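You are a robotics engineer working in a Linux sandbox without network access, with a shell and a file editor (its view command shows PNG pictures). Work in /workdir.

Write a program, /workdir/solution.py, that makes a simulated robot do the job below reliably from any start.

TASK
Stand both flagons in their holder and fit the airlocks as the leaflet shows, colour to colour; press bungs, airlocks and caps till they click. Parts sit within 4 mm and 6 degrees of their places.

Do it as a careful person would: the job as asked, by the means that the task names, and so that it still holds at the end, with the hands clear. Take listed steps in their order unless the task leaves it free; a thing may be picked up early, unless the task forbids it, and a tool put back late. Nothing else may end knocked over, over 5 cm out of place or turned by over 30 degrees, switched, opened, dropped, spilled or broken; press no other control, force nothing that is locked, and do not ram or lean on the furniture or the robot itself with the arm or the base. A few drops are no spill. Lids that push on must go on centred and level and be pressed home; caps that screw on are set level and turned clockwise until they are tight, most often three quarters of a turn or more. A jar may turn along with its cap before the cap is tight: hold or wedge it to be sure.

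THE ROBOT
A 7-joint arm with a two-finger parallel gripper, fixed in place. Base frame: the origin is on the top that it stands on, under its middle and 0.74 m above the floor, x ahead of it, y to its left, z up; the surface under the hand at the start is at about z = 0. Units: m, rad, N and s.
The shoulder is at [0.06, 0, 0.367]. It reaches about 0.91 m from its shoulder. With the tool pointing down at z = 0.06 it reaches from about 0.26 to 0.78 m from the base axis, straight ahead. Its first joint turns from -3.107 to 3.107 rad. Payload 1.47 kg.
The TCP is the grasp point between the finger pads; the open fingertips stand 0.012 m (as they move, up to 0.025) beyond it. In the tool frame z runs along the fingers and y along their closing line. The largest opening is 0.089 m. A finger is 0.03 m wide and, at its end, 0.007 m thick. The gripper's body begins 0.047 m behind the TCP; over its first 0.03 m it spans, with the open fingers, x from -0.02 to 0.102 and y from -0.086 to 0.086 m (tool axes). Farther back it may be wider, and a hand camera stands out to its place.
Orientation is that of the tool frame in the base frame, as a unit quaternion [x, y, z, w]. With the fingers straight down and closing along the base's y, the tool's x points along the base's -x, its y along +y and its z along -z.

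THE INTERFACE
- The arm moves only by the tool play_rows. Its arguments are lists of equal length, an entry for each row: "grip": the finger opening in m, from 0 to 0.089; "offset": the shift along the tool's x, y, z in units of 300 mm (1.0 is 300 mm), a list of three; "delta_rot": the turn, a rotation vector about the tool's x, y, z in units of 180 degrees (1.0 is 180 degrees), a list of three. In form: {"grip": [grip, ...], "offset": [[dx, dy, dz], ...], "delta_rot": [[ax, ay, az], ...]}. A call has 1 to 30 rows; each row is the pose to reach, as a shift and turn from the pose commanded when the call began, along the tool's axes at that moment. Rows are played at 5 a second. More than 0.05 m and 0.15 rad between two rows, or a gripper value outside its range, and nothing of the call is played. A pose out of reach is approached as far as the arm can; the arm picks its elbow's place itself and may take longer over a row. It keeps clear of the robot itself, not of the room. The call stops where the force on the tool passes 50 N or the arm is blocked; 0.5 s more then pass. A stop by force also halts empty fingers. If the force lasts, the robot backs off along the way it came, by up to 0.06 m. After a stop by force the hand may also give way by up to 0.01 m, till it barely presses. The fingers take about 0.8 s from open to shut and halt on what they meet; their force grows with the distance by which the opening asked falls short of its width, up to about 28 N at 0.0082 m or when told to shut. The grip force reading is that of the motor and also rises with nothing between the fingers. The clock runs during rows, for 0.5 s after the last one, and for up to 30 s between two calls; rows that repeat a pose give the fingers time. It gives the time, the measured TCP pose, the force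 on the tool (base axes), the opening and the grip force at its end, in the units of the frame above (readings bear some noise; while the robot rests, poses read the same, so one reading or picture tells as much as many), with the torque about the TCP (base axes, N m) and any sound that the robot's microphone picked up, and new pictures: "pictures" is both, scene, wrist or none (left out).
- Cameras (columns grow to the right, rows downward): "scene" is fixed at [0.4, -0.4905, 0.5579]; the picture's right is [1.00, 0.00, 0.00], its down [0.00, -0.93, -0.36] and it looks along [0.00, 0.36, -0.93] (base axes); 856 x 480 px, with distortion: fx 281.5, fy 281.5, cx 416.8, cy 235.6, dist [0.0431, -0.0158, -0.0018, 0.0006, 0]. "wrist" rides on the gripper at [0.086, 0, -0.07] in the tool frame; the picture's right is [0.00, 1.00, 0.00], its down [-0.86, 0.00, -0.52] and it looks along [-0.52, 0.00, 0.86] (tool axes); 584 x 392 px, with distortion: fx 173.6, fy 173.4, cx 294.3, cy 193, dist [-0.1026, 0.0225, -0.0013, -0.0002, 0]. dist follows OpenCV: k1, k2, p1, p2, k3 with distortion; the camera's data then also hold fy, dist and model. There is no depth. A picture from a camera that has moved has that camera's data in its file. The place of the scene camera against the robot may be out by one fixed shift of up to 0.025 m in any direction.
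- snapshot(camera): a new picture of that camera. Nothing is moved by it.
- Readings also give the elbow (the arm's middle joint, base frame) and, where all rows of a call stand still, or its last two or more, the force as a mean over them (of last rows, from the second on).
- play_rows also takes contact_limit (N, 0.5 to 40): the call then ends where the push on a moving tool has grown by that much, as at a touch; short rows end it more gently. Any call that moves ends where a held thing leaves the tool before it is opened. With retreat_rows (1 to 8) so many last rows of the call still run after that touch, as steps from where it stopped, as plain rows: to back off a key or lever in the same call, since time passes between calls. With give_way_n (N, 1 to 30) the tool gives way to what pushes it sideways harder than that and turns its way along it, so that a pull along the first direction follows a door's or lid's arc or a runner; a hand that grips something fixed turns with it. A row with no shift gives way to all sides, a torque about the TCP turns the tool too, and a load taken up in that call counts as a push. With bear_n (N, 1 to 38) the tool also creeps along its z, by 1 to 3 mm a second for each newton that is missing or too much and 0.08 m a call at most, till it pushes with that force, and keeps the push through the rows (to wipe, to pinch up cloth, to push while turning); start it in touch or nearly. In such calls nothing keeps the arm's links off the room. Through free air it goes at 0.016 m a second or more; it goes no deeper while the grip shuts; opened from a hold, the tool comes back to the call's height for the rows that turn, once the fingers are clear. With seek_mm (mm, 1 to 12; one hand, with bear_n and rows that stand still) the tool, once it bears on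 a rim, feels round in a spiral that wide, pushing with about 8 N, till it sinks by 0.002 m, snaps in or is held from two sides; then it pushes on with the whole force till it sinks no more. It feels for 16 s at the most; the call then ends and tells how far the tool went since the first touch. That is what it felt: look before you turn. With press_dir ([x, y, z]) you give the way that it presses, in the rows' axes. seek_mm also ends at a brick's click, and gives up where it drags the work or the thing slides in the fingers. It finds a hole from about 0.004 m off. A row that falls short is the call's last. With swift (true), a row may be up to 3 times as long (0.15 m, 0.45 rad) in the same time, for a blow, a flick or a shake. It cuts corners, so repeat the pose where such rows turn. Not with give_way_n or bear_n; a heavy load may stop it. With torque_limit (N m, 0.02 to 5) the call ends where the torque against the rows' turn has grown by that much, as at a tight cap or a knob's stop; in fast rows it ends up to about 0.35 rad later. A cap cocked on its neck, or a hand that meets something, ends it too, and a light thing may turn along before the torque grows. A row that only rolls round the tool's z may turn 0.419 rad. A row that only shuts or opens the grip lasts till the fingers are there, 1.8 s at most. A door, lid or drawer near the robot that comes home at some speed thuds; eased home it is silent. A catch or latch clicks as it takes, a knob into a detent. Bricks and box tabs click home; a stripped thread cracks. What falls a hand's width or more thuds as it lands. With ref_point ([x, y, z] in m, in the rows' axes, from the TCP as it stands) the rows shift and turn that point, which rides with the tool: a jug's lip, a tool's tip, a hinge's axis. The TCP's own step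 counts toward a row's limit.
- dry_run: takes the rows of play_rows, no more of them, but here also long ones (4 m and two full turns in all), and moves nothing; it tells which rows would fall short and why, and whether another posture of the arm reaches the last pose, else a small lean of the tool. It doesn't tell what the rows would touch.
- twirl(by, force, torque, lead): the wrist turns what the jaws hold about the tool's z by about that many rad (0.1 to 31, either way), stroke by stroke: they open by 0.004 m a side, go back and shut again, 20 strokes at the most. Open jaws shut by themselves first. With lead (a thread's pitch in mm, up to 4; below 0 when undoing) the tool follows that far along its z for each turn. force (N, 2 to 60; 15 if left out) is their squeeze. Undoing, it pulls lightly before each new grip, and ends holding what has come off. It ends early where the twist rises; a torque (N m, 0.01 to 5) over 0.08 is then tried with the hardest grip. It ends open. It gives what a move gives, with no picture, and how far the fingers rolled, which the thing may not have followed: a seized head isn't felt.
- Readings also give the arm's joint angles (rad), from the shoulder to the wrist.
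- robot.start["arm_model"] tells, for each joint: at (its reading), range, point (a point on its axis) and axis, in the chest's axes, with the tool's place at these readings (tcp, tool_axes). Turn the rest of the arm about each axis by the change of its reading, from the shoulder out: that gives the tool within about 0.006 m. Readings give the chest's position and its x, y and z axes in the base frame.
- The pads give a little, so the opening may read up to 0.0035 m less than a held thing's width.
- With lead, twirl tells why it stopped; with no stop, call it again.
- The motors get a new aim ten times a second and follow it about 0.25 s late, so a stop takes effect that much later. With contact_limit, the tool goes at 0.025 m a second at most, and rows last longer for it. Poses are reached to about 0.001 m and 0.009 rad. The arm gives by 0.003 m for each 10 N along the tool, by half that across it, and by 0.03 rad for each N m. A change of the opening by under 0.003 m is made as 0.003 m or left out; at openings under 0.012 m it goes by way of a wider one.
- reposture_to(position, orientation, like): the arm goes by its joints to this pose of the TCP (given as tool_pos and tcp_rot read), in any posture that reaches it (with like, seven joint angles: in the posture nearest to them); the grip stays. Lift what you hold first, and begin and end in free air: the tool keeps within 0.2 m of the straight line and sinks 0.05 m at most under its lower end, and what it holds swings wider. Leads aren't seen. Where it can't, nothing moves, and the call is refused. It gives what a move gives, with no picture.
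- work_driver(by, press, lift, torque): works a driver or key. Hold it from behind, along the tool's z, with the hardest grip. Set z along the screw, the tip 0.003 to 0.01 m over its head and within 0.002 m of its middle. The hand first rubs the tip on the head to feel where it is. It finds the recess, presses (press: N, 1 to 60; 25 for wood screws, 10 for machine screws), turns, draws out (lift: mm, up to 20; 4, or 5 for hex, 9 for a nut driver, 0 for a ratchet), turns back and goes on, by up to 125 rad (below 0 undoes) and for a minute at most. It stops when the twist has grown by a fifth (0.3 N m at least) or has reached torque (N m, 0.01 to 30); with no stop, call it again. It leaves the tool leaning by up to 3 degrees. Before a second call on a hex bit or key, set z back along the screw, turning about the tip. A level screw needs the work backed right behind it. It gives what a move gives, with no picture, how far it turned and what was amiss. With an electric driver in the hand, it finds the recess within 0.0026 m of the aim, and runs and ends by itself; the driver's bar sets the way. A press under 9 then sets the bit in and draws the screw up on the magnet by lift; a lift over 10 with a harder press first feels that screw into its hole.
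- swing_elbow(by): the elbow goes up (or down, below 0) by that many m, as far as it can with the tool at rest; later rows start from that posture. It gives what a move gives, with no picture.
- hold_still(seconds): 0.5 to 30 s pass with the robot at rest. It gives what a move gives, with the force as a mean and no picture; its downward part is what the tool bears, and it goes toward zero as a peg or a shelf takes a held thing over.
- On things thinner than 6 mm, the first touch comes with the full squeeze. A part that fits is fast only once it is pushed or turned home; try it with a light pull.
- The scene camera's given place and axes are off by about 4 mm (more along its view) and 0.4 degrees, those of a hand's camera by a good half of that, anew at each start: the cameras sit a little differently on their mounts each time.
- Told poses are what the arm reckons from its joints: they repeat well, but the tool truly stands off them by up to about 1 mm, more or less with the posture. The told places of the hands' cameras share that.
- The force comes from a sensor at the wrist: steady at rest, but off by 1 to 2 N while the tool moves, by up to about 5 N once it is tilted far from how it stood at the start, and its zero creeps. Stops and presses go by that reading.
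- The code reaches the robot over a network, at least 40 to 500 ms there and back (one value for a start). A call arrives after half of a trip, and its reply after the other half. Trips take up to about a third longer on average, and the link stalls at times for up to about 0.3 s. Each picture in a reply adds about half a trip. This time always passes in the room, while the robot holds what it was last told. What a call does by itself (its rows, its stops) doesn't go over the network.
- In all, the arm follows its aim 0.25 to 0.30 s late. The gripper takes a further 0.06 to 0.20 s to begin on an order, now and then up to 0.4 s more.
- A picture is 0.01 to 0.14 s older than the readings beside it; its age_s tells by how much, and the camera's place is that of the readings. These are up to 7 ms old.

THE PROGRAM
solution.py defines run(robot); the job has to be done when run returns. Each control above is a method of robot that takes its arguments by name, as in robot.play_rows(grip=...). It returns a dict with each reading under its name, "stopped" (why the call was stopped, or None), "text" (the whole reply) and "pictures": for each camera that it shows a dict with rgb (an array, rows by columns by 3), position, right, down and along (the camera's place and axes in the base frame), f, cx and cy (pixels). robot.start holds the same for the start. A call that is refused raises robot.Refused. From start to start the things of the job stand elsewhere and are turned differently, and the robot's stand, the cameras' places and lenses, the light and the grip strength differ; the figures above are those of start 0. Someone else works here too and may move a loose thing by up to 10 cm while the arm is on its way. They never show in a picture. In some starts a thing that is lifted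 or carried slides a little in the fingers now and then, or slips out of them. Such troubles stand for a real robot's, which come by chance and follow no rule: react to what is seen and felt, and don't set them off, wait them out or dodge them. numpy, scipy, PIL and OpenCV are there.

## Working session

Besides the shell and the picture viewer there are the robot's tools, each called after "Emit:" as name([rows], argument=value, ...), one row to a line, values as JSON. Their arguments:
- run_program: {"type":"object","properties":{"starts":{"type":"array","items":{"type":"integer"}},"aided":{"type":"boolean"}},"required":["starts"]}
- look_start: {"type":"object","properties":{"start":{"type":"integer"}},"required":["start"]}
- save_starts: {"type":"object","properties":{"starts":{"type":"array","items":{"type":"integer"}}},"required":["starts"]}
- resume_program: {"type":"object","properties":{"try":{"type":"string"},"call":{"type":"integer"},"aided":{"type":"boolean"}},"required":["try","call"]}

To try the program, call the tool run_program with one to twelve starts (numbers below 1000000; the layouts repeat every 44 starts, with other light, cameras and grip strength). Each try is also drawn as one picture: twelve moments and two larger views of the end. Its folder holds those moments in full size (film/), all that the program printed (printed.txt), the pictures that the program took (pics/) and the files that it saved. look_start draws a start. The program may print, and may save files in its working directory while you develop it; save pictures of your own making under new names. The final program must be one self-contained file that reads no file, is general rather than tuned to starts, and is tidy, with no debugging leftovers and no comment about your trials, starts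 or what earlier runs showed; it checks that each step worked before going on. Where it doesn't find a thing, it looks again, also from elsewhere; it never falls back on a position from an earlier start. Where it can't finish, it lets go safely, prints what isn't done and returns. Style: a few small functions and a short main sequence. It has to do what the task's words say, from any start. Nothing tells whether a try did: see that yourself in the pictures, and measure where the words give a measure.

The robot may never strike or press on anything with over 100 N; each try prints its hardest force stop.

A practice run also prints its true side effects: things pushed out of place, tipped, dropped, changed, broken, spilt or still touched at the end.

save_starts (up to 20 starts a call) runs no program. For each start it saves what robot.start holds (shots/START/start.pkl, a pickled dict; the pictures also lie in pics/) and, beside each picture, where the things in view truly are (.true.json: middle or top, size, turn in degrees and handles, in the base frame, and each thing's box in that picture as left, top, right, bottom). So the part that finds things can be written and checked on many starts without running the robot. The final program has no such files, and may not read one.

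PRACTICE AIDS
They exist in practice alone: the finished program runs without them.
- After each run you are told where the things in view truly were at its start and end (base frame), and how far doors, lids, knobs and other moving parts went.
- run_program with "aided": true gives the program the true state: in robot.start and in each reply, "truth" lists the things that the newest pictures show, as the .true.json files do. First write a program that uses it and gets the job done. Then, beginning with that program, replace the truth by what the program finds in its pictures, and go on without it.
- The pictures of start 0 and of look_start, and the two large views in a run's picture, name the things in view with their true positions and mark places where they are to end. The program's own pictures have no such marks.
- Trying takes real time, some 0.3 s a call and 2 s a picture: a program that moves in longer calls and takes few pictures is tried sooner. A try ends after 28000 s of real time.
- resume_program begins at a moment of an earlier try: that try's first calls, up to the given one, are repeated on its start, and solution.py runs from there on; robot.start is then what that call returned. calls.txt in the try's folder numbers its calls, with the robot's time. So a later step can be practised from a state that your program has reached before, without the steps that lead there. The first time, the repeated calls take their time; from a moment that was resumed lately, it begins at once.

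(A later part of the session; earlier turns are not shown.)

```bash
cd /workdir && cat src/a_shapes.py src/d_arm.py src/e_cell.py
```

```text
"""Stand two flagons in their holder, then fit each with its bung, airlock, bell and cap."""
from contextlib import suppress
from copy import copy
from dataclasses import dataclass, replace
from functools import cache
from itertools import pairwise, product

import cv2
import numpy as np
from scipy.ndimage import distance_transform_edt, gaussian_filter1d
from scipy.optimize import least_squares
from scipy.sparse.csgraph import dijkstra
from scipy.spatial import KDTree
from scipy.spatial.transform import Rotation

MM = 0.001
UP = np.array([0.0, 0.0, 1.0])
COLOURS = ("yellow", "red")

# Every part is round. A band is: from height, to height, outer radius at those two, inner radius (mm), material.
BANDS = {
    "ring": [(0, 18.5, 45, 45, 37.5, "tint")],
    "tower": [(0, 110, 44, 44, 0, "clear"), (110, 215, 30, 30, 0, "clear")],
    "flagon": [(0, 85, 36, 36, 33, "clear"), (85, 105, 36, 19.5, 15.5, "clear"), (4, 78, 31.5, 31.5, 0, "brew"),
               (110, 120, 20.1, 20.1, 15.5, "tint"), (120, 135, 19.5, 19.5, 15.5, "glass")],
    "bung": [(0, 14, 13.2, 13.2, 5, "tint"), (14, 27, 18.6, 18.6, 5, "tint"), (1, 26, 5, 5, 0, "dark")],
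    "airlock": [(0, 20, 4.5, 4.5, 0, "white"), (20, 31, 7, 7, 0, "tinge"), (31, 36, 17, 17, 0, "tinge"),
                (36, 74, 17, 17, 14, "white")],
    "bell": [(0, 30, 11, 11, 9, "white"), (30, 32, 11, 11, 0, "white")],
    "cap": [(0, 8, 20.6, 20.6, 17.5, "tint"), (8, 11, 20.6, 20.6, 0, "tint")],
}
# A point on each part's axis that shows one material from every side: its height (mm) and that material.
HEART = {"ring": (16, "tint"), "flagon": (45, "brew"), "bung": (20, "tint"), "airlock": (55, "white"),
         "bell": (16, "white"), "cap": (6, "tint"), "tower": (100, "clear")}
BOARD, RING_SPACING = 0.012, 0.124


class Trouble(Exception):
    """A step did not work."""


# ---------------------------------------------------------------- geometry

def unit(vectors):
    return vectors / (np.linalg.norm(vectors, axis=-1, keepdims=True) + 1e-12)


def turn(vectors):
    return Rotation.from_rotvec(vectors).as_matrix()


def heading(angles):
    return np.stack([np.cos(angles), np.sin(angles), np.zeros_like(angles)], -1)


def around(count):
    return heading(np.arange(count) * 2 * np.pi / count)


def swing(source, target):
    """The smallest turn that takes one direction onto another."""
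    normal = np.cross(source, target)
    angle = np.arctan2(np.linalg.norm(normal, axis=-1), np.sum(source * target, -1))
    return turn(unit(normal) * angle[..., None])


def basis(axis, toward=(0.8, 0.5, 0.33)):
    """Rows: two directions across the axis, the first on the given side, and the axis."""
    side = unit(np.cross(axis, toward))
    return np.stack([np.cross(side, axis), side, axis], -2)


def outside(excess):
    """Signed distance from a shape, given by how far a point exceeds each of its bounds."""
    return np.linalg.norm(np.maximum(excess, 0), axis=-1) + np.minimum(excess.max(-1), 0)


def band_distances(bands, points):
    low, high, below, above, bore = np.array([band[:5] for band in bands]).T * MM
    radius, height = np.hypot(points[..., :1], points[..., 1:2]), points[..., 2:]
    wall = below + (above - below) * np.clip((height - low) / (high - low), 0, 1)
    return outside(np.stack([np.maximum(radius - wall, np.where(bore > 0, bore - radius, -1)),
                             np.maximum(low - height, height - high)], -1))


def opaque(kind):
    return [band for band in BANDS[kind] if band[5] != "clear"]


@dataclass(eq=False)
class Part:
    kind: str
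    colour: str
    foot: np.ndarray = None
    axis: np.ndarray = None

    def __str__(self):
        return f"{self.colour} {self.kind}"

    def at(self, height):
        return self.foot + self.axis * height

    length = property(lambda self: max(band[1] for band in BANDS[self.kind]) * MM)
    heart = property(lambda self: self.at(HEART[self.kind][0] * MM))
    top = property(lambda self: self.at(self.length))
    stands = property(lambda self: bool(self.axis[2] > 0.8))
    lies = property(lambda self: bool(abs(self.axis[2]) <= 0.8))

    def reversed(self):
        return replace(self, foot=self.top, axis=-self.axis)

    def distance(self, points):
        return band_distances(BANDS[self.kind], (points - self.foot) @ basis(self.axis).T).min(-1)

    def hoops(self):
        """Points round both ends of each band."""
        return [self.foot + np.vstack([around(16) * below + UP * low, around(16) * above + UP * high])
                @ basis(self.axis) * MM for low, high, below, above, *_ in BANDS[self.kind]]

    def moved(self, position, rotation):
        return replace(self, foot=position + rotation @ self.foot, axis=rotation @ self.axis)


@dataclass(eq=False)
class Box:
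    centre: np.ndarray
    rotation: np.ndarray
    half: tuple

    def distance(self, points):
        return outside(abs((points - self.centre) @ self.rotation) - self.half)


class Clutter:
    """Low things of unknown shape, which cover these spots of the table."""

    def __init__(self, spots):
        self.tree = KDTree(spots[:, :2])

    def distance(self, points):
        return outside(np.stack([self.tree.query(points[..., :2])[0] - 0.004, points[..., 2] - 0.018], -1))


def fingertip(gap):
    """How far the fingertips stand beyond the TCP at this opening."""
    return np.sqrt(0.055 ** 2 - (gap / 2 - 0.009) ** 2) - 0.030


def lattice(low, high, step):
    lines = [np.linspace(a, b, int(np.ceil(abs(b - a) / step)) + 1) for a, b in zip(low, high)]
    return np.stack(np.meshgrid(*lines), -1).reshape(-1, 3)


def finger_blocks(gap):
    """Points of the tips, pads and links of both fingers, in the tool frame."""
    tip, face = fingertip(gap), gap / 2
    blocks = [lattice((-0.015, face, tip - 0.018), (0.015, face + 0.008, tip), 0.01),
              lattice((-0.015, face, tip - 0.042), (0.015, face + 0.016, tip - 0.018), 0.016),
              lattice((-0.018, face, -0.06), (0.018, face + 0.04, tip - 0.045), 0.02)]
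    return [block * (1, side, 1) for block in blocks for side in (1, -1)]


# ---------------------------------------------------------------- the arm

WIDE = 0.089
CAMERA, SIGHT = np.array([0.086, 0, -0.07]), unit(np.array([-0.36, 0, 0.93]))
HAND = np.vstack([lattice((-0.02, -0.05, -0.07), (0.035, 0.05, -0.052), 0.025),
                  lattice((-0.06, -0.05, -0.15), (0.04, 0.05, -0.08), 0.035),
                  lattice((0.05, -0.012, -0.12), (0.097, 0.012, -0.066), 0.025)])
# For each joint: about how far the hand goes for a turn of one radian, and the most that it turns in one move.
LEVERS, STRIDES = np.array([0.5, 0.5, 0.3, 0.4, 0.25, 0.25, 0.1]), np.array([0.7, 0.5, 0.6, 0.6, 0.7, 0.6, 1.4])


def tool_frames(pointing, closing):
    return np.stack([np.cross(closing, pointing), closing, pointing], -1)


def away(rotations):
    """The steepest way up that keeps a thing between the fingers."""
    closing = rotations[..., 1]
    return unit(UP - closing * closing[..., 2:])


class Arm:
    """The robot's calls, its last readings and its kinematics."""

    def __init__(self, robot):
        self.robot, self.reply, self.opening, self.clicked = robot, robot.start, WIDE, False
        self.model = {name: np.array(value) for name, value in robot.start["arm_model"].items()}
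        self.low, self.high = self.model["range"].T.copy()
        self.low[3] = 0.6

    position = property(lambda self: np.array(self.reply["tool_pos"]))
    rotation = property(lambda self: Rotation.from_quat(self.reply["tcp_rot"]).as_matrix())
    joints = property(lambda self: np.array(self.reply["joint angles"]))
    gap = property(lambda self: self.reply["finger_gap"])
    force = property(lambda self: np.array(self.reply["ft_force"]))

    def call(self, control, **arguments):
        self.reply = control(**arguments)
        self.clicked |= any("heard" in line and "snap" in line for line in self.reply["text"].splitlines())
        return self.reply["stopped"]

    def shift(self, way, step=0.02, rotation=np.eye(3), **options):
        """Move straight by this way, and turn by this rotation, both in base axes. Returns why it stopped."""
        offset, twist = way @ self.rotation, Rotation.from_matrix(rotation).as_rotvec() @ self.rotation
        rows = int(np.clip(np.ceil(max(np.linalg.norm(offset) / step, np.linalg.norm(twist) / 0.08)), 1, 30))
        shares = np.arange(1, rows + 1)[:, None] / rows
        return self.call(self.robot.play_rows, grip=[self.opening] * rows, offset=(shares * offset / 0.3).tolist(),
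                         delta_rot=(shares * twist / np.pi).tolist(), **options)

    def stay(self, rows=1, **options):
        still = [[0, 0, 0]] * rows
        return self.call(self.robot.play_rows, grip=[self.opening] * rows, offset=still, delta_rot=still, **options)

    def grip(self, opening):
        self.opening = float(np.clip(opening, 0, WIDE))
        self.stay(2)

    def reposture(self, joints):
        """Go to these joint angles, and tell if the robot was willing to."""
        position, rotation = (item[0] for item in self.forward(joints[None])[:2])
        try:
            stopped = self.call(self.robot.reposture_to, position=position.tolist(), like=joints.tolist(),
                                orientation=Rotation.from_matrix(rotation).as_quat().tolist())
        except self.robot.Refused:
            return False
        if stopped:
            raise Trouble(f"the arm was stopped on its way ({stopped})")
        return True

    def forward(self, joints):
        """For each set of joint angles: the tool's position and rotation, and each joint's place and axis."""
        rotation = np.tile(np.eye(3), (len(joints), 1, 1))
        origin, places, axes = np.array(self.robot.start["chest position"]), [], []
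        for angle, point, axis in zip((joints - self.model["at"]).T, self.model["point"], self.model["axis"]):
            places.append(origin + rotation @ point)
            axes.append(rotation @ axis)
            rotation = rotation @ turn(np.outer(angle, axis))
            origin = places[-1] - rotation @ point
        return (origin + rotation @ self.model["tcp"], rotation @ self.model["tool_axes"].T,
                np.stack(places, 1), np.stack(axes, 1))

    def inverse(self, positions, rotations, joints=None):
        """Joint angles for these poses, with the elbow up unless others are given to start from.

        Also returns how far the joints are from their limits, which is negative where a pose can't be taken."""
        if joints is None:
            wrists = positions - 0.2 * rotations[:, :, 2] - self.model["point"][0]
            joints = np.tile([0, 0.2, 0, 1.6, 0, 1.35, 0], (len(positions), 1))
            joints[:, 0] = np.arctan2(wrists[:, 1], wrists[:, 0])
            rest = self.forward(joints)[1].transpose(0, 2, 1) @ rotations
            joints[:, 6] = np.arctan2(rest[:, 1, 0] - rest[:, 0, 1], rest[:, 0, 0] + rest[:, 1, 1])
        for _ in range(25):
            reached, turned, places, axes = self.forward(joints)
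            miss = np.c_[positions - reached, 0.3 * Rotation.from_matrix(rotations @ turned.transpose(0, 2, 1)).as_rotvec()]
            effect = np.concatenate([np.cross(axes, reached[:, None] - places), 0.3 * axes], 2)
            effect[:, 2] = 0
            step = (effect @ np.linalg.solve(effect.transpose(0, 2, 1) @ effect + 1e-4 * np.eye(6), miss[..., None]))[..., 0]
            joints = joints + step * np.minimum(1, 0.4 / (abs(step).max(1, keepdims=True) + 1e-9))
            joints[:, 6] = (joints[:, 6] + np.pi) % (2 * np.pi) - np.pi
            joints[:, :6] = np.clip(joints[:, :6], self.low[:6], self.high[:6])
        slack = np.minimum(joints - self.low, self.high - joints).min(1) - 0.1
        return joints, np.where(np.linalg.norm(miss, axis=1) < 0.001, slack, -1)


# ---------------------------------------------------------------- the workplace

STAND = [Box(np.array([-0.0075, 0.055, 0.08]), np.eye(3), (0.15, 0.18, 0.022)),
         Box(np.array([0.0, 0.0, 0.03]), np.eye(3), (0.13, 0.11, 0.03)),
         Box(np.array([-0.11, 0.18, 0.6]), np.eye(3), (0.04, 0.04, 0.6))]
COLUMN = Box(np.array([0.06, 0.0, 0.25]), np.eye(3), (0.07, 0.07, 0.2))
# Height of each part's foot when it is home, and of the mouth that it has to enter. In the leaflet's order.
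SEAT = {"flagon": BOARD, "bung": 0.133, "airlock": 0.140, "bell": 0.180, "cap": 0.206}
MOUTH = {"flagon": 0.031, "bung": 0.147, "airlock": 0.160, "bell": 0.214, "cap": 0.214}


class Cell:
    """What is known of the things on the table, and moves that keep clear of them."""

    def __init__(self, robot):
        self.arm, self.mount = Arm(robot), np.zeros(6)
        self.table = table_hue(robot.start["pictures"]["wrist"])
        self.parts = [Part(kind, colour) for kind in SEAT for colour in COLOURS]
        self.rings, self.furniture, self.done = {}, {}, []
        self.centre = self.frame = self.target = self.held = None
        self.luck, self.setbacks = np.random.default_rng(0), 0

    def spots(self, along, back, step):
        """A grid on the table between bounds counted from the holder: towards the red ring, and towards the leaflet."""
        return self.centre + lattice(*np.c_[np.transpose([along, back]), (0, 0)], step) @ self.frame.T

    def others(self, part):
        return [other for other in self.parts if other is not part and other.foot is not None]

    def stack(self, colour):
        return [self.rings[colour]] + [part for part in self.done if part.colour == colour]

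    def base(self, part):
        """What the part goes into, of what has been put together so far."""
        return [below for below in self.stack(part.colour) if below.kind not in ("bell", part.kind)][-1]

    def seat(self, part):
        """The part where it belongs."""
        return replace(part, foot=self.base(part).top * (1, 1, 0) + UP * SEAT[part.kind], axis=UP)

    def seated(self, part):
        return part.foot is not None and part.axis[2] > 0.994 and np.linalg.norm(part.foot - self.seat(part).foot) < 0.005

    def look(self):
        arm = self.arm
        arm.stay(pictures="wrist")
        picture = dict(arm.reply["pictures"]["wrist"], position=arm.position + arm.rotation @ CAMERA)
        view = View(picture, self.table, self.mount)
        view.shown[int(view.picture["cy"]) + 100:] = 0
        return view.without([arm.position + block @ arm.rotation.T for block in finger_blocks(arm.gap)])

    def clearance(self, joints, gaps, load=None, ignore=(), extra=(), skim=False):
        """For each posture: the least room left round the arm, the hand and a load given in the tool frame.

        With skim, the fingers and the load only have to stay above the table."""
        position, rotation, places, _ = self.arm.forward(joints)
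        near = np.vstack([block for gap in gaps for block in finger_blocks(gap)] + (load.hoops() if load else []))
        flange, shares = position - 0.2 * rotation[:, :, 2], np.linspace(0, 1, 5)[:, None]
        links = [first[:, None] + shares * (second - first)[:, None]
                 for first, second in ((flange, places[:, 6]), (places[:, 6], places[:, 4]), (places[:, 4], places[:, 3]))]
        points = np.concatenate([position[:, None] + np.vstack([near, HAND]) @ rotation.transpose(0, 2, 1), *links], 1)
        girth = np.tile(np.r_[np.zeros(len(near)), np.full(len(HAND), 0.012), np.full(15, 0.07)], (len(joints), 1))
        room = points[..., 2] - girth
        if skim:
            room[:, :len(near)] = np.sign(room[:, :len(near)] - 0.0005)
        for thing in [*STAND, *self.furniture.values(), *self.rings.values(), *self.others(None), *extra]:
            if thing not in ignore:
                close = np.linalg.norm(points - thing.heart, axis=2) < 0.15 + girth if isinstance(thing, Part) else ...
                room[close] = np.minimum(room[close], thing.distance(points[close]) - girth[close])
        return np.minimum(room.min(1), (COLUMN.distance(points) - girth)[:, :-10].min(1))

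    def rate(self, positions, rotations, gaps, heights=(0,), **options):
        """A cost for each pose and those at these heights over it, which grows near obstacles and the joints' limits.

        Returns the joint angles at the last height, and the costs."""
        arm, worst = self.arm, np.zeros(len(positions))
        for height in heights:
            joints, slack = arm.inverse(positions + away(rotations) * height, rotations)
            room, alive = np.zeros(len(joints)), (slack > 0) & np.isfinite(worst)
            if alive.any():
                room[alive] = self.clearance(joints[alive], gaps, skim=True, **options)
            cost = 12 * ramp(room, 0.025, 0) ** 3 + 4 * ramp(slack, 0.6, -0.1) ** 2
            worst = np.maximum(worst, np.where(room > 0.001, cost, np.inf))
        return joints, worst + 0.2 * abs(joints - arm.joints).max(1) + 2 * self.setbacks * self.luck.random(len(worst))

    def waypoints(self, goal):
        """The present posture, the goal, and clear ones to pass through: over those two, or high with the hand down."""
        arm, ends = self.arm, np.array([self.arm.joints, goal])
        end, rise, out = (np.array(values) for values in zip(*product((0, 1), (0.05, 0.12, 0.2, 0.3), (0, 0.08, -0.08))))
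        positions, rotations = arm.forward(ends[end])[:2]
        raised, slack = arm.inverse(positions + np.outer(rise, UP) + unit(positions * (1, 1, 0)) * out[:, None],
                                    rotations, ends[end])
        high = [(first, 0.2, 0, elbow, 0, np.pi - 0.2 - elbow, last)
                for first, elbow, last in product(np.linspace(*ends[:, 0], 3), (1.8, 1.3), ends[:, 6])]
        between = np.vstack([raised[slack > 0], high])
        return np.vstack([ends, between[self.clearance(between, [arm.gap], self.held) > 0.015]])

    def risk(self, first, second):
        """A cost for going straight between two postures, which grows near obstacles and where a flagon is tilted."""
        span = np.linalg.norm((second - first) * LEVERS)
        travelled = np.linspace(0, span, int(span / 0.012) + 3)
        line = first + np.outer(travelled / (span + 1e-9), second - first)
        room, ups = self.clearance(line, [self.arm.gap], self.held), self.arm.forward(line)[1][:, 2]
        if room.min() < min(0.004, room[0], room[-1]) - 0.002 or ups[:, 2].max() > max(0.1, *ups[[0, -1], 2]) + 0.05:
            return np.inf
        wanted = np.minimum(np.minimum(room[0] + 0.2 * travelled, room[-1] + 0.2 * (span - travelled)), 0.03)
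        tilts = np.arccos(np.clip(ups @ self.held.axis, -1, 1)) if self.held and self.held.kind == "flagon" else np.zeros(2)
        return 80 * (wanted - room).max() + 10 * max(0.03 - room[-1], 0) + 4 * max(tilts.max() - max(tilts[[0, -1]]) - 0.15, 0)

    def route(self, goal):
        """Postures on the cheapest way from here to the goal, in short steps, or none if there is no way."""
        nodes, checked = self.waypoints(goal), set()
        costs = np.linalg.norm((nodes[:, None] - nodes) * LEVERS, axis=2) + 0.1
        while True:
            following, path = dijkstra(costs, indices=1, return_predecessors=True)[1], [0]
            while path[-1] not in (1, -9999):
                path.append(following[path[-1]])
            if path[-1] != 1:
                return []
            if checked >= set(pairwise(path)):
                break
            for first, second in set(pairwise(path)) - checked:
                costs[second, first] += self.risk(nodes[first], nodes[second])
                checked.add((first, second))
        return [step for first, second in pairwise(nodes[path])
                for step in np.linspace(first, second, int(np.max(abs(second - first) / STRIDES)) + 2)[1:]]

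    def travel(self, joints, cost):
        """Go to the cheapest of these postures that the arm can get to, and tell which one that is."""
        for index in np.argsort(cost)[:min(6, np.isfinite(cost).sum())]:
            if (way := self.route(joints[index])) and all(self.arm.reposture(step) for step in way):
                return index
        raise Trouble("there is no clear way for the arm")

    def look_at(self, target, distance, side, lean=0.0):
        """Take a picture of the target, from about this distance and this side, and with about this lean of the hand."""
        sides, leans, stretches = (np.array(values) for values in zip(*product(
            around(16), (0, 0.3, -0.25, 0.6), (1, 1.3))))
        across = np.cross(-UP, sides)
        rotations = tool_frames(np.tile(-UP, (len(sides), 1)), across) @ turn(np.outer(-leans, (0, 1, 0)))
        positions = target - rotations @ CAMERA - rotations @ SIGHT * distance * stretches[:, None]
        joints, cost = self.rate(positions, rotations, [self.arm.gap], load=self.held)
        self.travel(joints, cost + 2 * (1 - sides @ side) + (2 + 8 * lean) * abs(leans - lean) + 4 * (stretches - 1))
        return self.look()

    def set_holder(self, yellow, red):
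        self.rings = {"yellow": yellow, "red": red}
        self.centre, along = (yellow.foot + red.foot) / 2 * (1, 1, 0), unit(red.foot - yellow.foot)
        self.frame = np.column_stack([along, np.cross(UP, along), UP])
        self.furniture.update(board=Box(self.centre, self.frame, (0.122, 0.05, BOARD)),
                              wall=Box(self.centre + 0.94 * self.frame[:, 1], self.frame, (2, 0.5, 2)),
                              leaflet=leaflet_box(self.centre + 0.19 * self.frame[:, 1], self.frame, 0.9))
```

```bash
cd /workdir && cat src/f_find.py src/g_hand.py
```

```text
# ---------------------------------------------------------------- finding things

LEANING = turn([-0.45, 0, 0])


def leaflet_box(foot, rotation, half_width):
    return Box(foot + rotation @ LEANING @ (0, 0.05, 0.1), rotation @ LEANING, (half_width, 0.05, 0.205))


def ring_pair(view):
    """The yellow and the red ring, if the picture shows them at the right distance from each other."""
    spots = lattice((-0.4, -0.8, 0), (0.9, 0.8, 0), 0.005)
    found = [candidates([view], Part("ring", colour), spots, [(UP, BOARD)]) for colour in COLOURS]
    pairs = [(min(likeness([view], ring) for ring in pair), pair) for pair in product(*found)
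             if abs(np.linalg.norm(pair[0].foot - pair[1].foot) - RING_SPACING) < 0.012]
    score, pair = max(pairs, key=lambda entry: entry[0], default=(0, None))
    return pair if score > 0.62 else None


def find_holder(cell):
    """Rise clear of everything and find the holder, from higher up or with the fixed camera if need be."""
    arm, fixed = cell.arm, cell.arm.robot.start["pictures"]["scene"]
    for height in (0.38, 0.48, 0.58):
        arm.shift(UP * max(height - arm.position[2], 0), 0.04)
        if pair := ring_pair(cell.look()) or height > 0.4 and ring_pair(View(fixed, table_hue(fixed), np.zeros(6))):
            return cell.set_holder(*pair)
    raise Trouble("the holder is not in sight")


def look_round(cell, sights):
    """Pictures from as many of these sights (target, distance, side) as the arm can get to."""
    views = []
    for sight in sights:
        with suppress(Trouble):
            views.append(cell.look_at(*sight))
    if len(views) < 2:
        raise Trouble("the arm cannot look round")
    return views


def overview(cell):
    along, back = cell.frame.T[:2]
    return look_round(cell, [(cell.centre + along * shift, distance, side) for shift, distance, side in (
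        (0.22, 0.4, back), (0.22, 0.36, -back), (0, 0.3, -back), (-0.22, 0.36, -back),
        (0, 0.36, -along), (-0.22, 0.4, back), (0, 0.3, back), (0, 0.36, along))])


def calibrate(cell, views):
    """Find how the camera sits on its mount, and just where the rings are."""
    rings = list(cell.rings.values())
    for ring in rings:
        polish(views, ring, STANDING)
    if align(views, rings, STANDING, calibrate=True) < 0.3:
        raise Trouble("the rings do not show clearly")
    cell.set_holder(*rings)


def find_leaflets(cell, views):
    """Put the leaflets that are seen in the place of the wide margin kept from them so far."""
    def border(margin):
        return np.vstack([lattice((-0.2, 0, margin), (0.2, 0, margin), 0.04),
                          lattice((margin - 0.21, 0, 0.02), (0.21 - margin, 0, 0.14), 1)]) @ LEANING.T

    spots = cell.spots((-0.85, 0.5), (0.12, 0.34), 0.005)
    spots = spots[showing(views, "white", spots + 0.008 * UP) - showing(views, "white", spots - 0.012 * UP) > 0.4]
    angles = np.arctan2(cell.frame[1, 0], cell.frame[0, 0]) + np.linspace(-0.24, 0.24, 17)
    for name in ("leaflet", "next leaflet"):
        score, foot, rotation = best_pose(views, [("white", True, border(0.007)), ("white", False, border(-0.007))],
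                                          spots, angles)
        if score > 0.7:
            cell.furniture[name] = leaflet_box(foot, rotation, 0.215)
            spots = spots[np.linalg.norm(spots - foot, axis=1) > 0.42]


def find_clutter(cell, views):
    """Note the wooden block, and whatever else lies pale on the table and is no part."""
    spots = cell.spots((-0.6, 0.5), (-0.3, 0.25), 0.005)
    holes = np.array([[-0.038, 0, 0], [0.038, 0, 0]])
    top = lattice((-0.058, -0.016, 0), (0.058, 0.016, 0), 0.04)
    tops = spots[showing(views, "wood", spots + 0.034 * UP) > 0.35] + 0.034 * UP
    score, middle, rotation = best_pose(views, [("dark", True, holes), ("wood", True, top),
                                                ("wood", False, top * (1.4, 2.2, 1))], tops, np.arange(0, np.pi, 0.1))
    if score > 0.6:
        cell.furniture["block"] = Box(middle * (1, 1, 0), rotation, (0.066, 0.024, 0.034))
    pale = spots[showing(views, "white", spots + 0.012 * UP) > 0.5] + 0.012 * UP
    for part in cell.others(None):
        pale = pale[part.distance(pale) > 0.018]
    cell.furniture["clutter"] = Clutter(pale)


def stances(kind):
    """Groups of ways in which such a part may rest, each as axis and floor. The usual ones come first."""
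    lying = [(axis, floor) for axis in around(16) for floor in (0, 0.014, 0.03)]
    if kind == "airlock":
        return [lying + [(UP, 0.013)], [(UP, 0), (-UP, 0), (-UP, BOARD)]]
    on_end = [[(axis, floor) for floor in (0, BOARD, 0.034)] for axis in (UP, -UP)]
    askew = [(unit(side + UP * slope), 0) for side in around(12) for slope in {"bung": [0.46], "cap": [2.5]}.get(kind, [])]
    return [[(UP, 0)], lying, *on_end] + [askew] * bool(askew)


def locate(cell, part, views, spots, thorough=False):
    """Set the part's pose to the best one that the pictures show over these spots, and tell if there is one."""
    others, best = cell.others(part), 1
    views = [view.without([np.vstack(other.hoops()) for other in others]) for view in views]
    for rank, group in enumerate(stances(part.kind)):
        guesses = [guess for guess in candidates(views, part, spots, group, 8)
                   if all(np.linalg.norm(other.heart - guess.heart) > 0.02 for other in others)]
        for guess in guesses[:3]:
            score = refine(views, guess) * (0.9 if rank else 1)
            if score > best:
                best, part.foot = score, guess.foot
                part.axis = guess.axis if abs(guess.axis[2]) < 0.995 else UP * np.sign(guess.axis[2])
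        if best > 1 and not thorough:
            break
    return best > 1


def take_stock(cell, views):
    """Find the loose parts that aren't where they were, the big ones first."""
    loose = sorted(set(cell.parts) - set(cell.done), key=lambda part: (-len(BANDS[part.kind]), part.kind, part.colour))
    for part in loose:
        if part.foot is not None and likeness(views, part) < 0.6:
            part.foot = None
    for part in loose:
        if part.foot is None:
            locate(cell, part, views, cell.spots((-0.7, 0.55), (-0.36, 0.28), 0.006))


def survey(cell):
    find_holder(cell)
    views = overview(cell)
    calibrate(cell, views)
    find_leaflets(cell, views)
    take_stock(cell, views)
    find_clutter(cell, views)


def shows_seated(cell, part, views):
    """Tell if the pictures show the part on its seat, and note just where."""
    seat = cell.seat(part)
    part.foot, part.axis = seat.foot, UP
    if part.kind == "bell":
        return lightness(views, seat, seat.length, 0.0065) > lightness(views, seat, 0.034, 0.0155) + 0.02
    return align(views, [part], STANDING) > 0.25 and cell.seated(part)


def find_on_stack(cell, part):
    """Look whether the part sits on its stack, if only askew."""
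    seat = cell.seat(part)
    views = look_round(cell, [(seat.heart, 0.17 + seat.length, side) for side in around(3)])
    guesses = [replace(seat, foot=seat.at(rise)) for rise in (0, 0.006, 0.012)]
    shares = [align(views, [guess], FREE) for guess in guesses]
    part.foot, part.axis = guesses[np.argmax(shares)].foot, guesses[np.argmax(shares)].axis
    return max(shares) > 0.35 and (not cell.seated(part) or shows_seated(cell, part, views))


def examine(cell, part, views):
    """Settle from close by how the part rests, and which end is which."""
    spot = part.heart * (1, 1, 0)
    sides = unit(part.axis * (1, 1, 0)) * [[1], [-1]] if part.lies else around(3)
    with suppress(Trouble):
        close = look_round(cell, [(part.heart, 0.14 + part.length, side, 0.6) for side in sides])
        locate(cell, part, views + close, spot + lattice((-0.03, -0.03, 0), (0.03, 0.03, 0), 0.003), thorough=True)
        if part.kind in ("bell", "cap") and hollowness(close, part) > hollowness(close, part.reversed()):
            part.foot, part.axis = part.top, -part.axis


def search(cell, part):
    """Look for the part on its stack or round where it was last, then all over the table."""
    views = []
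    if part.foot is not None:
        last = part.heart
        if np.linalg.norm(last - cell.seat(part).heart) < 0.1 and find_on_stack(cell, part):
            return
        part.foot = None
        views = look_round(cell, [(last * (1, 1, 0), 0.3, side) for side in around(3)])
        locate(cell, part, views, last + lattice((-0.18, -0.18, 0), (0.18, 0.18, 0), 0.005), thorough=True)
    if part.foot is None:
        views += overview(cell)
        take_stock(cell, views)
    if part.foot is None:
        raise Trouble(f"the {part} is not in sight")
    if part.kind not in ("flagon", "airlock"):
        examine(cell, part, views)


# ---------------------------------------------------------------- taking and putting

# Where the pads may sit on each part: from height, to height, and the width there. The spare holds only move it.
HOLDS = {"flagon": [(0.108, 0.135, 0.040)], "bung": [(0.016, 0.027, 0.037)], "cap": [(0.002, 0.011, 0.041)],
         "airlock": [(0.040, 0.074, 0.034), (0.054, 0.074, 0.034)], "bell": [(0.020, 0.032, 0.022)]}
SPARE_HOLDS = {"bell": [(0.006, 0.026, 0.022)], "airlock": [(-0.004, 0.031, 0.014), (0.025, 0.074, 0.034)]}
BELLY = 0.035, 0.085, 0.072
HOVER = 0.09


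@dataclass
class Grip:
    """A way to hold a part: where, how far the hand leans off its axis, which way round, and how wide it opens."""
    low: float
    width: float
    lean: float
    inset: float
    flip: int
    play: float
    manner: str = "from the top"

    def poses(self, part, sides):
        """Tool positions and rotations for a hand that comes from each of these sides."""
        sides = unit(sides - np.outer(sides @ part.axis, part.axis))
        if self.manner == "by both ends":
            return (part.at(self.low) + sides * (fingertip(self.width) - self.inset),
                    tool_frames(-sides, np.tile(self.flip * part.axis, (len(sides), 1))))
        if self.manner == "from the foot":
            part = part.reversed()
        pointing = -part.axis * np.cos(self.lean) - sides * np.sin(self.lean)
        edge = sides * np.cos(self.lean) - part.axis * np.sin(self.lean)
        tips = part.at(self.low) - sides * self.inset - edge * 0.015
        return tips - pointing * fingertip(self.width), tool_frames(pointing, self.flip * np.cross(part.axis, sides))

    def load(self, part, side):
        """The part in the tool frame, once it is held."""
        position, rotation = (item[0] for item in self.poses(part, side[None]))
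        return part.moved(-position @ rotation, rotation.T)


def grips(part, goal):
    """The grips that suit both the part's pose and its goal, each with a cost."""
    holds = HOLDS[part.kind] + SPARE_HOLDS.get(part.kind, []) * goal.lies
    if part.kind == "flagon" and part.lies:
        holds = [BELLY]
    if part.stands:
        leans = (52, 45, 60, 75, 90) if goal.lies else (0, 15, 30, 45)
    elif not part.lies:
        leans = (128, 135, 120) * goal.lies
    elif goal.lies:
        leans = (90, 75, 105, 60, 120, 45, 135)
        for flip in (1, -1) if part.kind == "airlock" else ():
            yield 5, Grip(part.length / 2, part.length, 0, 0.007, flip, WIDE - part.length, "by both ends")
    else:
        leans = (60, 75, 90) if part.kind == "flagon" else (60, 45, 75, 90)
    for (rank, (low, high, width)), (order, lean) in product(enumerate(holds), enumerate(np.radians(leans))):
        if low < 0 and not (part.lies and order == 0):
            continue
        manner = "from the foot" if lean > 1.6 else "from the top"
        if lean > 1.6:
            low, high, lean = max(part.length - high, 0.002), part.length - low, np.pi - lean
        inset = 0.015 * (lean * 4 / np.pi - 1)
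        if part.lies or goal.lies:
            inset = min(inset, width / 2 - 0.003 - 0.03 * np.cos(lean))
        if low + max(-inset, 0) * np.tan(lean) < high - 0.003:
            for flip, play in product((1, -1) if lean else (1,), (0.022, 0.010)):
                yield rank + order + 2 * (play < 0.02), Grip(low, width, lean, inset, flip, min(play, WIDE - width), manner)


def placings(load, goal):
    """Tool positions and rotations that bring the load to the goal, from every side that suits the goal."""
    first = swing(load.axis, goal.axis + 1e-9)
    if goal.lies:
        rotations = np.stack([basis(goal.axis, UP).T @ basis(load.axis, -UP)])
    else:
        rotations = turn(np.outer(np.arange(24) * np.pi / 12, goal.axis)) @ first
    return goal.foot - rotations @ load.foot, rotations


def rate_placings(cell, load, goals, gaps, **options):
    poses = [placings(load, goal) for goal in goals]
    positions, rotations = (np.concatenate(items) for items in zip(*poses))
    return cell.rate(positions, rotations, gaps, **options)


def choose_grip(cell, part, goals, gone=(), extra=()):
    """The best grip for taking the part to one of the goals, the sides it may come from, and postures over them."""
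    rolls = np.array([0, 0.2, -0.2, 0.4, -0.4, 0.6, -0.6, 0.85, -0.85])
    sides = unit(UP + np.outer(rolls, np.cross(UP, part.axis))) if part.lies else around(24)
    best, least = None, np.inf
    for bias, grip in sorted(grips(part, goals[0]), key=lambda entry: entry[0]):
        if bias + 1 >= least:
            break
        gaps = [grip.width, grip.width + grip.play]
        joints, cost = cell.rate(*grip.poses(part, sides), gaps, (0, 0.03, HOVER), ignore=[part, *gone], extra=extra)
        cost += 5 * abs(rolls) if part.lies else 0
        if bias + cost.min() < least:
            total = bias + cost.min() + rate_placings(cell, grip.load(part, sides[0]), goals, gaps[:1], heights=(0, 0.05),
                                                      ignore=[part, *gone, *cell.stack(part.colour)])[1].min()
            if total < least:
                best, least = (grip, sides, joints, cost), total
    return best


def close_in(cell, part, grip, side):
    """Come down on the part in stages, checking each time where it is."""
    arm = cell.arm
    for height in (0.035, 0):
        others = [np.vstack(other.hoops()) for other in cell.others(part) if other.top[2] > part.heart[2] + 0.04]
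        views, guesses = [cell.look().without(others)], [replace(part), replace(part)]
        scores = [refine(views, guess, LYING if part.lies else STANDING, roam) for guess, roam in zip(guesses, (False, True))]
        seen, score = guesses[np.argmax(scores)], max(scores)
        if np.linalg.norm(seen.heart - part.heart) > (0.012 if score > 1 else 0.003 if score > 0.35 else -1):
            raise Trouble(f"the {part} is not where it was")
        part.foot, part.axis = seen.foot, seen.axis
        position, rotation = (item[0] for item in grip.poses(part, side[None]))
        if arm.shift(position + away(rotation) * height - arm.position, 0.005, rotation @ arm.rotation.T, contact_limit=6):
            raise Trouble(f"the fingers met something by the {part}")


def pick(cell, part, goals):
    """Take the part in a grip that lets it be put at one of the goals."""
    arm, choice, cell.target = cell.arm, choose_grip(cell, part, goals), part
    if not choice:
        raise Trouble(f"there is no room to take the {part}")
    grip, sides, joints, cost = choice
    arm.grip(grip.width + grip.play)
    side = sides[cell.travel(joints, cost)]
    close_in(cell, part, grip, side)
    arm.grip(0)
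    if not -0.007 < arm.gap - grip.width < 0.003:
        arm.grip(grip.width + grip.play)
        raise Trouble(f"the fingers did not close on the {part}")
    cell.held, part.foot, arm.clicked = grip.load(part, side), None, False
    if stopped := arm.shift(away(arm.rotation) * 0.05, 0.01):
        raise Trouble(f"the {part} did not come up ({stopped})")


def load_pose(cell):
    return cell.held.moved(cell.arm.position, cell.arm.rotation)


def sight_mouth(cell, view):
    """Correct by sight the place of what the load goes into."""
    base = cell.base(cell.held)
    seen = replace(base)
    if (cell.held.kind != "airlock" and align([view.without([np.vstack(load_pose(cell).hoops())])], [seen], STANDING) > 0.25
            and np.linalg.norm(seen.foot - base.foot) < 0.004):
        base.foot = seen.foot


def sight_load(cell, view):
    """Check by sight whether the part has slid down in the fingers."""
    arm, load = cell.arm, load_pose(cell)
    guesses = [replace(load, foot=load.foot - UP * slide) for slide in (0, 0.005, 0.01)]
    shares = [align([view], [guess], (FIXED, FIXED, 0.005, FIXED, FIXED, FIXED)) for guess in guesses]
    if max(shares) > 0.25:
        cell.held = guesses[np.argmax(shares + np.array([0.08, 0, 0]))].moved(-arm.position @ arm.rotation, arm.rotation.T)


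def bring(cell, foot, axis, **options):
    """Move the load's foot to this point, and turn it onto this axis."""
    arm, load = cell.arm, load_pose(cell)
    rotation = swing(load.axis, axis)
    return arm.shift(foot - rotation @ (load.foot - arm.position) - arm.position, 0.004, rotation, **options)


def release(cell):
    """Let go of the part where it is, and draw the hand up clear of it."""
    arm, part, load = cell.arm, cell.target, load_pose(cell)
    arm.grip(arm.gap + 0.014)
    part.foot, part.axis, cell.held = load.foot, load.axis, None
    arm.shift(UP * 0.05, 0.01)


def free_places(cell, part, near, standing):
    """Poses for the part on a bare stretch of table within easy reach."""
    spots = cell.spots((-0.4, 0.4), (-0.2, 0.16), 0.02)
    things = [*STAND, *cell.furniture.values(), *cell.others(part)]
    room = np.min([thing.distance(spots + 0.015 * UP) for thing in things]
                  + [np.linalg.norm(spots - ring.foot, axis=1) - 0.08 for ring in cell.rings.values()], 0)
    cost = (10 * ramp(room, 0.11, 0) + 10 * ramp(abs(np.linalg.norm(spots, axis=1) - 0.48), 0.12, 0.3)
            + 3 * np.linalg.norm(spots - near, axis=1) + cell.setbacks * cell.luck.random(len(spots)))
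    return [replace(part, foot=spots[cost.argmin()] - axis * (1, 1, 0) * part.length / 2 + UP * resting(part.kind, axis),
                    axis=axis) for axis in ([UP] if standing and part.kind != "airlock" else around(12))]


def put_down(cell):
    """Set the held part down on a bare stretch of table, turned so that it can be taken from there to its seat."""
    arm, part, choices = cell.arm, cell.target, []
    for standing in (True, False):
        goals = free_places(cell, part, arm.position, standing)
        joints, cost = rate_placings(cell, cell.held, goals, [arm.gap + 0.014], heights=(0, 0.06))
        if np.isfinite(cost).any():
            choices.append((joints, cost + [5 * goal.lies + 30 * (not choose_grip(cell, goal, [cell.seat(part)]))
                                            for goal in goals]))
    if not choices:
        raise Trouble(f"there is no room to put the {part} down")
    cell.travel(*(np.concatenate(items) for items in zip(*choices)))
    arm.shift(-UP * 0.07, 0.002, contact_limit=3)
    release(cell)


def let_in(cell, part):
    """Lower the load into its mouth. Where it catches on the rim, lean on it lightly, then feel round for the way in."""
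    arm, rise = cell.arm, MOUTH[part.kind] - SEAT[part.kind]
    depth = rise - 0.014 if part.kind == "bell" else rise + 0.001
    arm.shift(-UP * (depth + 0.004), 0.0005, contact_limit=3 if part.kind == "flagon" else 2)
    for feeling in ({}, {"seek_mm": 2}, {"seek_mm": 6}, None):
        if load_pose(cell).foot[2] < MOUTH[part.kind] - depth / 2:
            return
        if feeling is None:
            raise Trouble(f"the {part} did not go in")
        arm.stay(10, bear_n=3, press_dir=(-UP @ arm.rotation).tolist(), **feeling)


def insert(cell, part):
    """Carry the held part over its mouth, line it up by sight, and let it in."""
    arm, rise = cell.arm, MOUTH[part.kind] - SEAT[part.kind]
    cell.travel(*rate_placings(cell, cell.held, [cell.seat(part)], [arm.gap + 0.014], heights=(0, rise + 0.035),
                               ignore=cell.stack(part.colour)))
    view = cell.look()
    sight_load(cell, view)
    sight_mouth(cell, view)
    if bring(cell, cell.seat(part).at(rise + 0.004), UP, contact_limit=5):
        raise Trouble(f"the {part} met something on its way in")
    let_in(cell, part)
    release(cell)


def inspect(cell, part):
    if not shows_seated(cell, part, [cell.look()]):
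        raise Trouble(f"the {part} does not sit in its place")


def press(cell, part):
    """Push on the part's top with the fingertips till it clicks, holding the hand against the arm's sideways give."""
    arm, gap = cell.arm, 0.022
    rotations = tool_frames(np.tile(-UP, (24, 1)), around(24))
    positions = np.tile(cell.seat(part).top + UP * fingertip(gap), (24, 1))
    cell.travel(*cell.rate(positions, rotations, [gap, arm.gap], (0, 0.04), ignore=cell.stack(part.colour) + [part]))
    inspect(cell, part)
    arm.grip(gap)
    aim = part.top + UP * fingertip(gap)
    arm.shift(aim + UP * 0.006 - arm.position, 0.008, contact_limit=6)
    arm.stay(2)
    rest, push, drift, asked = arm.force, np.zeros(3), np.zeros(3), np.zeros(3)
    while not arm.clicked and push[2] < 46 and arm.position[2] > aim[2] - 0.005:
        sideways = (push / 6700 if push[2] > 2 else aim - arm.position) * (1, 1, 0)
        drift += 0.4 * sideways * (push[2] > 2)
        step = 0.7 * sideways + drift - UP * (0.0025 if push[2] < 35 else 0.0015)
        asked += step
        if arm.shift(step, 0.001):
            break
        push = arm.force - rest
    arm.shift(-asked, 0.002)
    arm.shift(UP * 0.04, 0.01)
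    if not arm.clicked:
        raise Trouble(f"the {part} did not click")
```

```bash
cd /workdir && cat src/z_main.py src/dev.py build.sh ed.py t4.py logs.py sm.py tr.sh
```

```text
# ---------------------------------------------------------------- the job

def set_aside(cell, part):
    """Move the part, or first a neighbour that hems it in, to a bare stretch of table."""
    near = sorted((other for other in cell.others(part) if other not in cell.done and other.distance(part.heart) < 0.12),
                  key=lambda other: other.distance(part.heart))
    places = {mover: free_places(cell, mover, mover.heart, mover.stands) for mover in [part, *near]}
    for count, mover in enumerate(places):
        if choose_grip(cell, part, places[part], near[:count]) and choose_grip(cell, mover, places[mover]):
            pick(cell, mover, places[mover])
            put_down(cell)
            return search(cell, mover)
    raise Trouble(f"there is no room to take the {part}")


def make_room(cell, part):
    """Move the part aside if it is in the flagons' way, or could not be taken once they stand."""
    towers = [replace(ring, kind="tower") for ring in cell.rings.values()]
    for _ in range(3):
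        if (part.foot is None or np.linalg.norm(part.heart - cell.centre) > 0.25
                or choose_grip(cell, part, [cell.seat(part)], cell.parts[:cell.parts.index(part)], towers)):
            return
        set_aside(cell, part)


def fetch(cell, part):
    """Take the part in a grip that lets it be fitted, moving it or its neighbours first if need be."""
    if part.foot is None:
        search(cell, part)
    for _ in range(3):
        if choose_grip(cell, part, [cell.seat(part)]):
            break
        set_aside(cell, part)
    pick(cell, part, [cell.seat(part)])


def fit(cell, part):
    cell.target = part
    if not cell.seated(part):
        fetch(cell, part)
        insert(cell, part)
    if part.kind in ("bung", "airlock", "cap") and not cell.arm.clicked:
        press(cell, part)
    inspect(cell, part)
    cell.done.append(part)


def let_go(cell):
    """Empty the hand gently, and draw it up."""
    arm = cell.arm
    arm.shift(away(arm.rotation) * 0.05, 0.01)
    if cell.held and arm.gap > 0.008:
        put_down(cell)
    elif cell.held:
        release(cell)


def persist(cell, step, *parts):
    """Carry out the step. After a setback, let go, find the part in question, and try again."""
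    for cell.setbacks in range(8):
        try:
            if cell.setbacks:
                let_go(cell)
                if cell.target not in [None, *cell.done]:
                    search(cell, cell.target)
            return step(cell, *parts)
        except (Trouble, cell.arm.robot.Refused) as trouble:
            print(f"Setback: {trouble}.")
    raise Trouble("too many setbacks")


def run(robot):
    cell = Cell(robot)
    try:
        persist(cell, survey)
        for part in cell.parts[2:]:
            persist(cell, make_room, part)
        for part in cell.parts:
            persist(cell, fit, part)
        print("Both flagons stand in the holder with their airlocks fitted.")
    except Trouble as trouble:
        print(f"Stopped after {trouble}. Not done:", ", ".join(str(part) for part in cell.parts if part not in cell.done))
    with suppress(Trouble, robot.Refused):
        let_go(cell)


import pickle as _pk, time as _tm, sys as _sys
np.set_printoptions(precision=1,suppress=True,linewidth=200)
_LOG=[]; _TR=[]; _S={}
def _tags(n=3,skip=2):
    f=_sys._getframe(skip); tag=[]
    while f and len(tag)<n:
        if not f.f_code.co_name.startswith(('_','<')): tag.append(f.f_code.co_name)
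        f=f.f_back
    return tag
def _say(*a): _TR.append(' '.join(str(x) for x in a))
def _truth(r):
    t=r.get('truth') or []; return t.get('things',t) if isinstance(t,dict) else t
_LEN=dict(flagon=.135,bung=.027,airlock=.074,bell=.032,cap=.011)
def _err(p):
    X=[x for x in _S.get('truth',[]) if x['name'].split()[-1]==p.kind and (p.kind=='bell' or (x['name'][0]=='r')==(p.colour=='red'))]
    if not X: return ''
    c=p.at(_LEN[p.kind]/2); x=min(X,key=lambda x:np.linalg.norm(c-x['centre'])); return f"err {(c-x['centre'])*1e3} truetilt {x['tilt']}"
_look=Cell.look
def _look2(self):
    v=_look(self); r=self.arm.reply; _S['truth']=_truth(r); _S['cell']=self
    ok,png=cv2.imencode('.png',v.picture['rgb'],[cv2.IMWRITE_PNG_COMPRESSION,1])
    _say('LOOK',len(_LOG),*_tags(2))
    _LOG.append(dict(pic={k:x for k,x in v.picture.items() if k!='rgb'},png=png,p=self.arm.position,R=self.arm.rotation,gap=self.arm.gap,q=self.arm.joints,truth=r.get('truth'),t=r['time_s'],mount=self.mount.copy(),table=self.table,tag=_tags(),
        held=self.held and dict(vars(self.held)),parts=[{k:copy(x) for k,x in vars(p).items()} for p in self.parts],done=[self.parts.index(p) for p in self.done],centre=self.centre,frame=self.frame,furniture=dict(self.furniture) and {k:dict(vars(x)) for k,x in self.furniture.items()}))
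    return v
Cell.look=_look2
_call=Arm.call
def _call2(self,control,**k):
    _S['n']=_S.get('n',0)+1
    try: s=_call(self,control,**k)
    except self.robot.Refused as e:
        _say(' ',_S['n'],*_tags(3),'REFUSED',str(e)[:60],np.round(k.get('like',0),2).tolist(),np.round(self.joints,2).tolist()); raise
    if 'pictures' not in k:
        extra=[l for l in self.reply['text'].splitlines() if any(w in l for w in ('heard','went since','sank','short'))]
        _say(' ',_S['n'],*_tags(2),'p',self.position*1e3,'F',self.force,'gap %.1f'%(self.gap*1e3),s or '',*extra,*([np.round(self.joints,2).tolist()] if 'like' in k else []))
    return s
Arm.call=_call2
def _wrap(name,show):
    f=globals()[name]
    def _g(*a,**k):
        try: r=f(*a,**k)
        except Trouble as t:
            _say('!!',name,t); raise
        m=show(r,*a)
        if m: _say(name,m)
        return r
    globals()[name]=_g
_wrap('refine',lambda r,views,p,*a: (len(views)<5 or r>1) and f'{p} n{len(views)} {r:.1f} foot {p.foot*1e3} tilt {np.degrees(np.arccos(np.clip(p.axis[2],-1,1))):.1f} {_err(p)}')
_wrap('choose_grip',lambda r,cell,p,*a: f'{p} '+(f'lean {np.degrees(r[0].lean):.0f} flip {r[0].flip} low {r[0].low} play {r[0].play} cost {r[3].min():.1f}' if r else 'none'))
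_wrap('sight_load',lambda r,cell,*a: f'{load_pose(cell).foot*1e3} {load_pose(cell).axis*57.3} {_err(load_pose(cell))}')
for _n in ('pick','insert','press'): _wrap(_n,lambda r,cell,p,*a: f'{p} ok')
for _n in ('inspect','search'): _wrap(_n,lambda r,cell,p,*a: f'{p} ok {p.foot*1e3} {p.axis} {_err(p)}')
_wrap('align',lambda r,views,P,*a: _tags(1,3)[0] in ('shows_seated','sight_mouth','find_on_stack') and f'{P[0]} {r:.2f} {P[0].foot*1e3}')
_wrap('put_down',lambda r,cell: 'ok')
_wrap('fit',lambda *a: None)
_wrap('hollowness',lambda r,*a: '%.2f'%r)
_wrap('lightness',lambda r,*a: _tags(1,3)[0]=='shows_seated' and '%.2f'%r)
_wrap('sight_mouth',lambda r,cell,*a: f'{cell.base(cell.held).foot*1e3} {_err(cell.base(cell.held)) if cell.held.kind!="flagon" else ""}')
_run=run
def run(robot):
    _LOG.clear(); _TR.clear(); _S.clear(); t=_tm.time(); c=_tm.process_time()
    try: _run(robot)
    finally:
        _say('real %.0f cpu %.0f'%(_tm.time()-t,_tm.process_time()-c))
        _pk.dump(_LOG,open('log.pkl','wb')); open('trace.txt','w').write('\n'.join(_TR)+'\n')
#!/bin/sh
cd /workdir; cat src/[a-z]_*.py > prog.py
if [ "$1" = final ]; then cp prog.py solution.py; elif [ -n "$1" ]; then cat prog.py src/$1.py src/dev.py > solution.py; else cat prog.py src/dev.py > solution.py; fi
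python3 -c "import solution"
def sub(f,a,b):
    f='src/'+[x for x in __import__('os').listdir('src') if x.startswith(f+'_') or x==f+'.py'][0]
    s=open(f).read(); assert s.count(a)==1,(f,a,s.count(a)); open(f,'w').write(s.replace(a,b))
def between(f,a,b,new):
    f='src/'+[x for x in __import__('os').listdir('src') if x.startswith(f+'_') or x==f+'.py'][0]
    s=open(f).read(); i=s.index(a); j=s.index(b,i) if b else len(s); open(f,'w').write(s[:i]+new+s[j:])
from logs import *
import time
cell,L=cell_at(25,3,-1); arm=cell.arm; p=cell.parts[5]
grip,sides,J,C=choose_grip(cell,p,[cell.seat(p)]); side=sides[C.argmin()]; print(grip,side)
P,R=(x[0] for x in grip.poses(p,side[None])); arm.shift(P+away(R)*.05-arm.position,rotation=R@arm.rotation.T); arm.grip(.0335); cell.held=grip.load(p,side); p.foot=None
J,C=rate_placings(cell,cell.held,[cell.seat(p)],[.047],heights=(0,.055),ignore=cell.stack('red'))
print(arm.joints,C.round(0))
for i in np.argsort(C)[:3]:
    t=time.time(); w=np.array(cell.route(J[i])); print('goal',J[i],C[i],time.time()-t)
    if len(w): print(np.c_[w,arm.forward(w)[0],cell.clearance(w,[.0335],cell.held)*100].round(2))
import pickle,glob,cv2,numpy as np
import prog
from prog import *
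from mont import mont
np.set_printoptions(precision=3,suppress=True,linewidth=200)
def load(run,start):
    return pickle.load(open(f'runs/{run:03d}_start{start}/log.pkl','rb'))
def starts(run): return sorted(int(f.split('start')[1].split('/')[0]) for f in glob.glob(f'runs/{run:03d}_start*/log.pkl'))
def view(d,mount=None):
    v=View(dict(d['pic'],rgb=cv2.imdecode(d['png'],1)),d['table'],d['mount'] if mount is None else mount)
    v=v.without([d['p']+b@d['R'].T for b in finger_blocks(d['gap'])]); v.shown[int(v.picture['cy'])+100:]=0
    return v
LEN=dict(flagon=.135,bung=.027,airlock=.074,bell=.032,cap=.011)
def truths(L):
    T={}
    for d in L:
        t=d['truth'] or []; t=t.get('things',t) if isinstance(t,dict) else t
        for x in t:
            n=x['name']; k=n.split()[-1]; c='red' if n[0]=='r' else 'yellow'
            T[(k,c if k!='bell' else tuple(x['centre']))]=x
    return T
def true_of(T,p):
    c=p.at(LEN[p.kind]/2); X=[x for (k,col),x in T.items() if k==p.kind and (k=='bell' or col==p.colour)]
    if not X: return None,np.full(3,np.nan)
    x=min(X,key=lambda x:np.linalg.norm(c-x['centre'])); return x,(c-x['centre'])*1e3
def crop(v,parts,c,half=50,S=400,mask=True):
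    u,w=v.pixels(c); k=S/(2*half); A=np.array([[k,0,S/2-k*u],[0,k,S/2-k*w]])
    im=v.picture['rgb'].copy()
    if mask: im[v.shown==0]=im[v.shown==0]//2+np.uint8([0,40,40])
    im=cv2.warpAffine(im,A,(S,S),flags=cv2.INTER_CUBIC)[:,:,::-1].copy()
    for p in parts:
        for x,y in v.pixels(p.foot+outline(p,v.camera()[0])[0]): cv2.circle(im,(int((k*(x-u)+S/2)*16),int((k*(y-w)+S/2)*16)),12,(255,255,0),-1,cv2.LINE_AA,4)
    return im
def rings_of(d):
    return [Part('ring',c,d['centre']+d['frame']@[s*.062,0,.012],UP) for c,s in zip(COLOURS,(-1,1))]
def cell_at(run,s,i):
    from fake import Fake
    L=load(run,s); d=L[i]; r=Fake(s%44); cell=Cell(r); r.arm=cell.arm; cell.table=d['table']; cell.mount=d['mount']
    cell.set_holder(*rings_of(d)); cell.parts=[Part(**p) for p in d['parts']]; cell.done=[cell.parts[k] for k in d['done']]
    for k,x in d['furniture'].items():
        if 'tree' in x: o=Clutter.__new__(Clutter); o.tree=x['tree']
        else: o=Box(**x)
        cell.furniture[k]=o
    cell.held=d['held'] and Part(**d['held'])
    r.r=dict(r.r,tool_pos=d['p'],tcp_rot=Rotation.from_matrix(d['R']).as_quat(),finger_gap=d['gap'],**{'joint angles':d['q']}); cell.arm.reply=r.r
    return cell,L
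"sm.py run [start..]: summary of setbacks and end state"
from logs import *
import sys,re
run=int(sys.argv[1])
for s in map(int,sys.argv[2:]) if sys.argv[2:] else starts(run):
    D=f'runs/{run:03d}_start{s}/'; tr=open(D+'trace.txt').read().splitlines(); L=load(run,s)
    print('==',s,tr[-1],'looks',len(L),'seeks',sum('went since' in l or 'let_in' in l and 'stay' in l for l in tr),'aside',sum(l.startswith('put_down') for l in tr),'snapF',[int(float(re.search(r'F \[.*\s(\S+?)\s*\] gap',l)[1])) for l in tr if 'snap' in l])
    for l in open(D+'printed.txt').read().splitlines():
        if not l.startswith('Both'): print('  ',l[:150])
    T={}
    for d in L:
        for x in d['truth'] or []:
            if x['centre'][2]>.07 and d['centre'] is not None and np.linalg.norm((x['centre']-d['centre'])[:2])<.08 and x['name'].split()[-1] in LEN: T[x['name'].split()[-1],(x['centre']-d['centre'])@d['frame'][:,0]>0]=x
    for side in (False,True):
        if ('flagon',side) in T: f=np.array(T['flagon',side]['centre']); print('   ',*['%s %.0f/%d/%.0f'%(k[:3],np.linalg.norm((T[k,side]['centre']-f)[:2])*1e3,T[k,side]['tilt'],T[k,side]['centre'][2]*1e3) for k in LEN if (k,side) in T])
#!/bin/sh
# tr.sh run start [from-pattern]: compact trace
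f=$(printf "runs/%03d_start%d/trace.txt" $1 $2)
grep -v " reposture \| n[3-9] \|^choose_grip.*XX" $f | sed 's/stopped in row \([0-9]*\): \(.\{28\}\)[^;]*;\? the commanded pose[^.]*/STOP\1 \2/; s/truetilt/tt/; s/  */ /g' | cut -c1-${W:-170}
```

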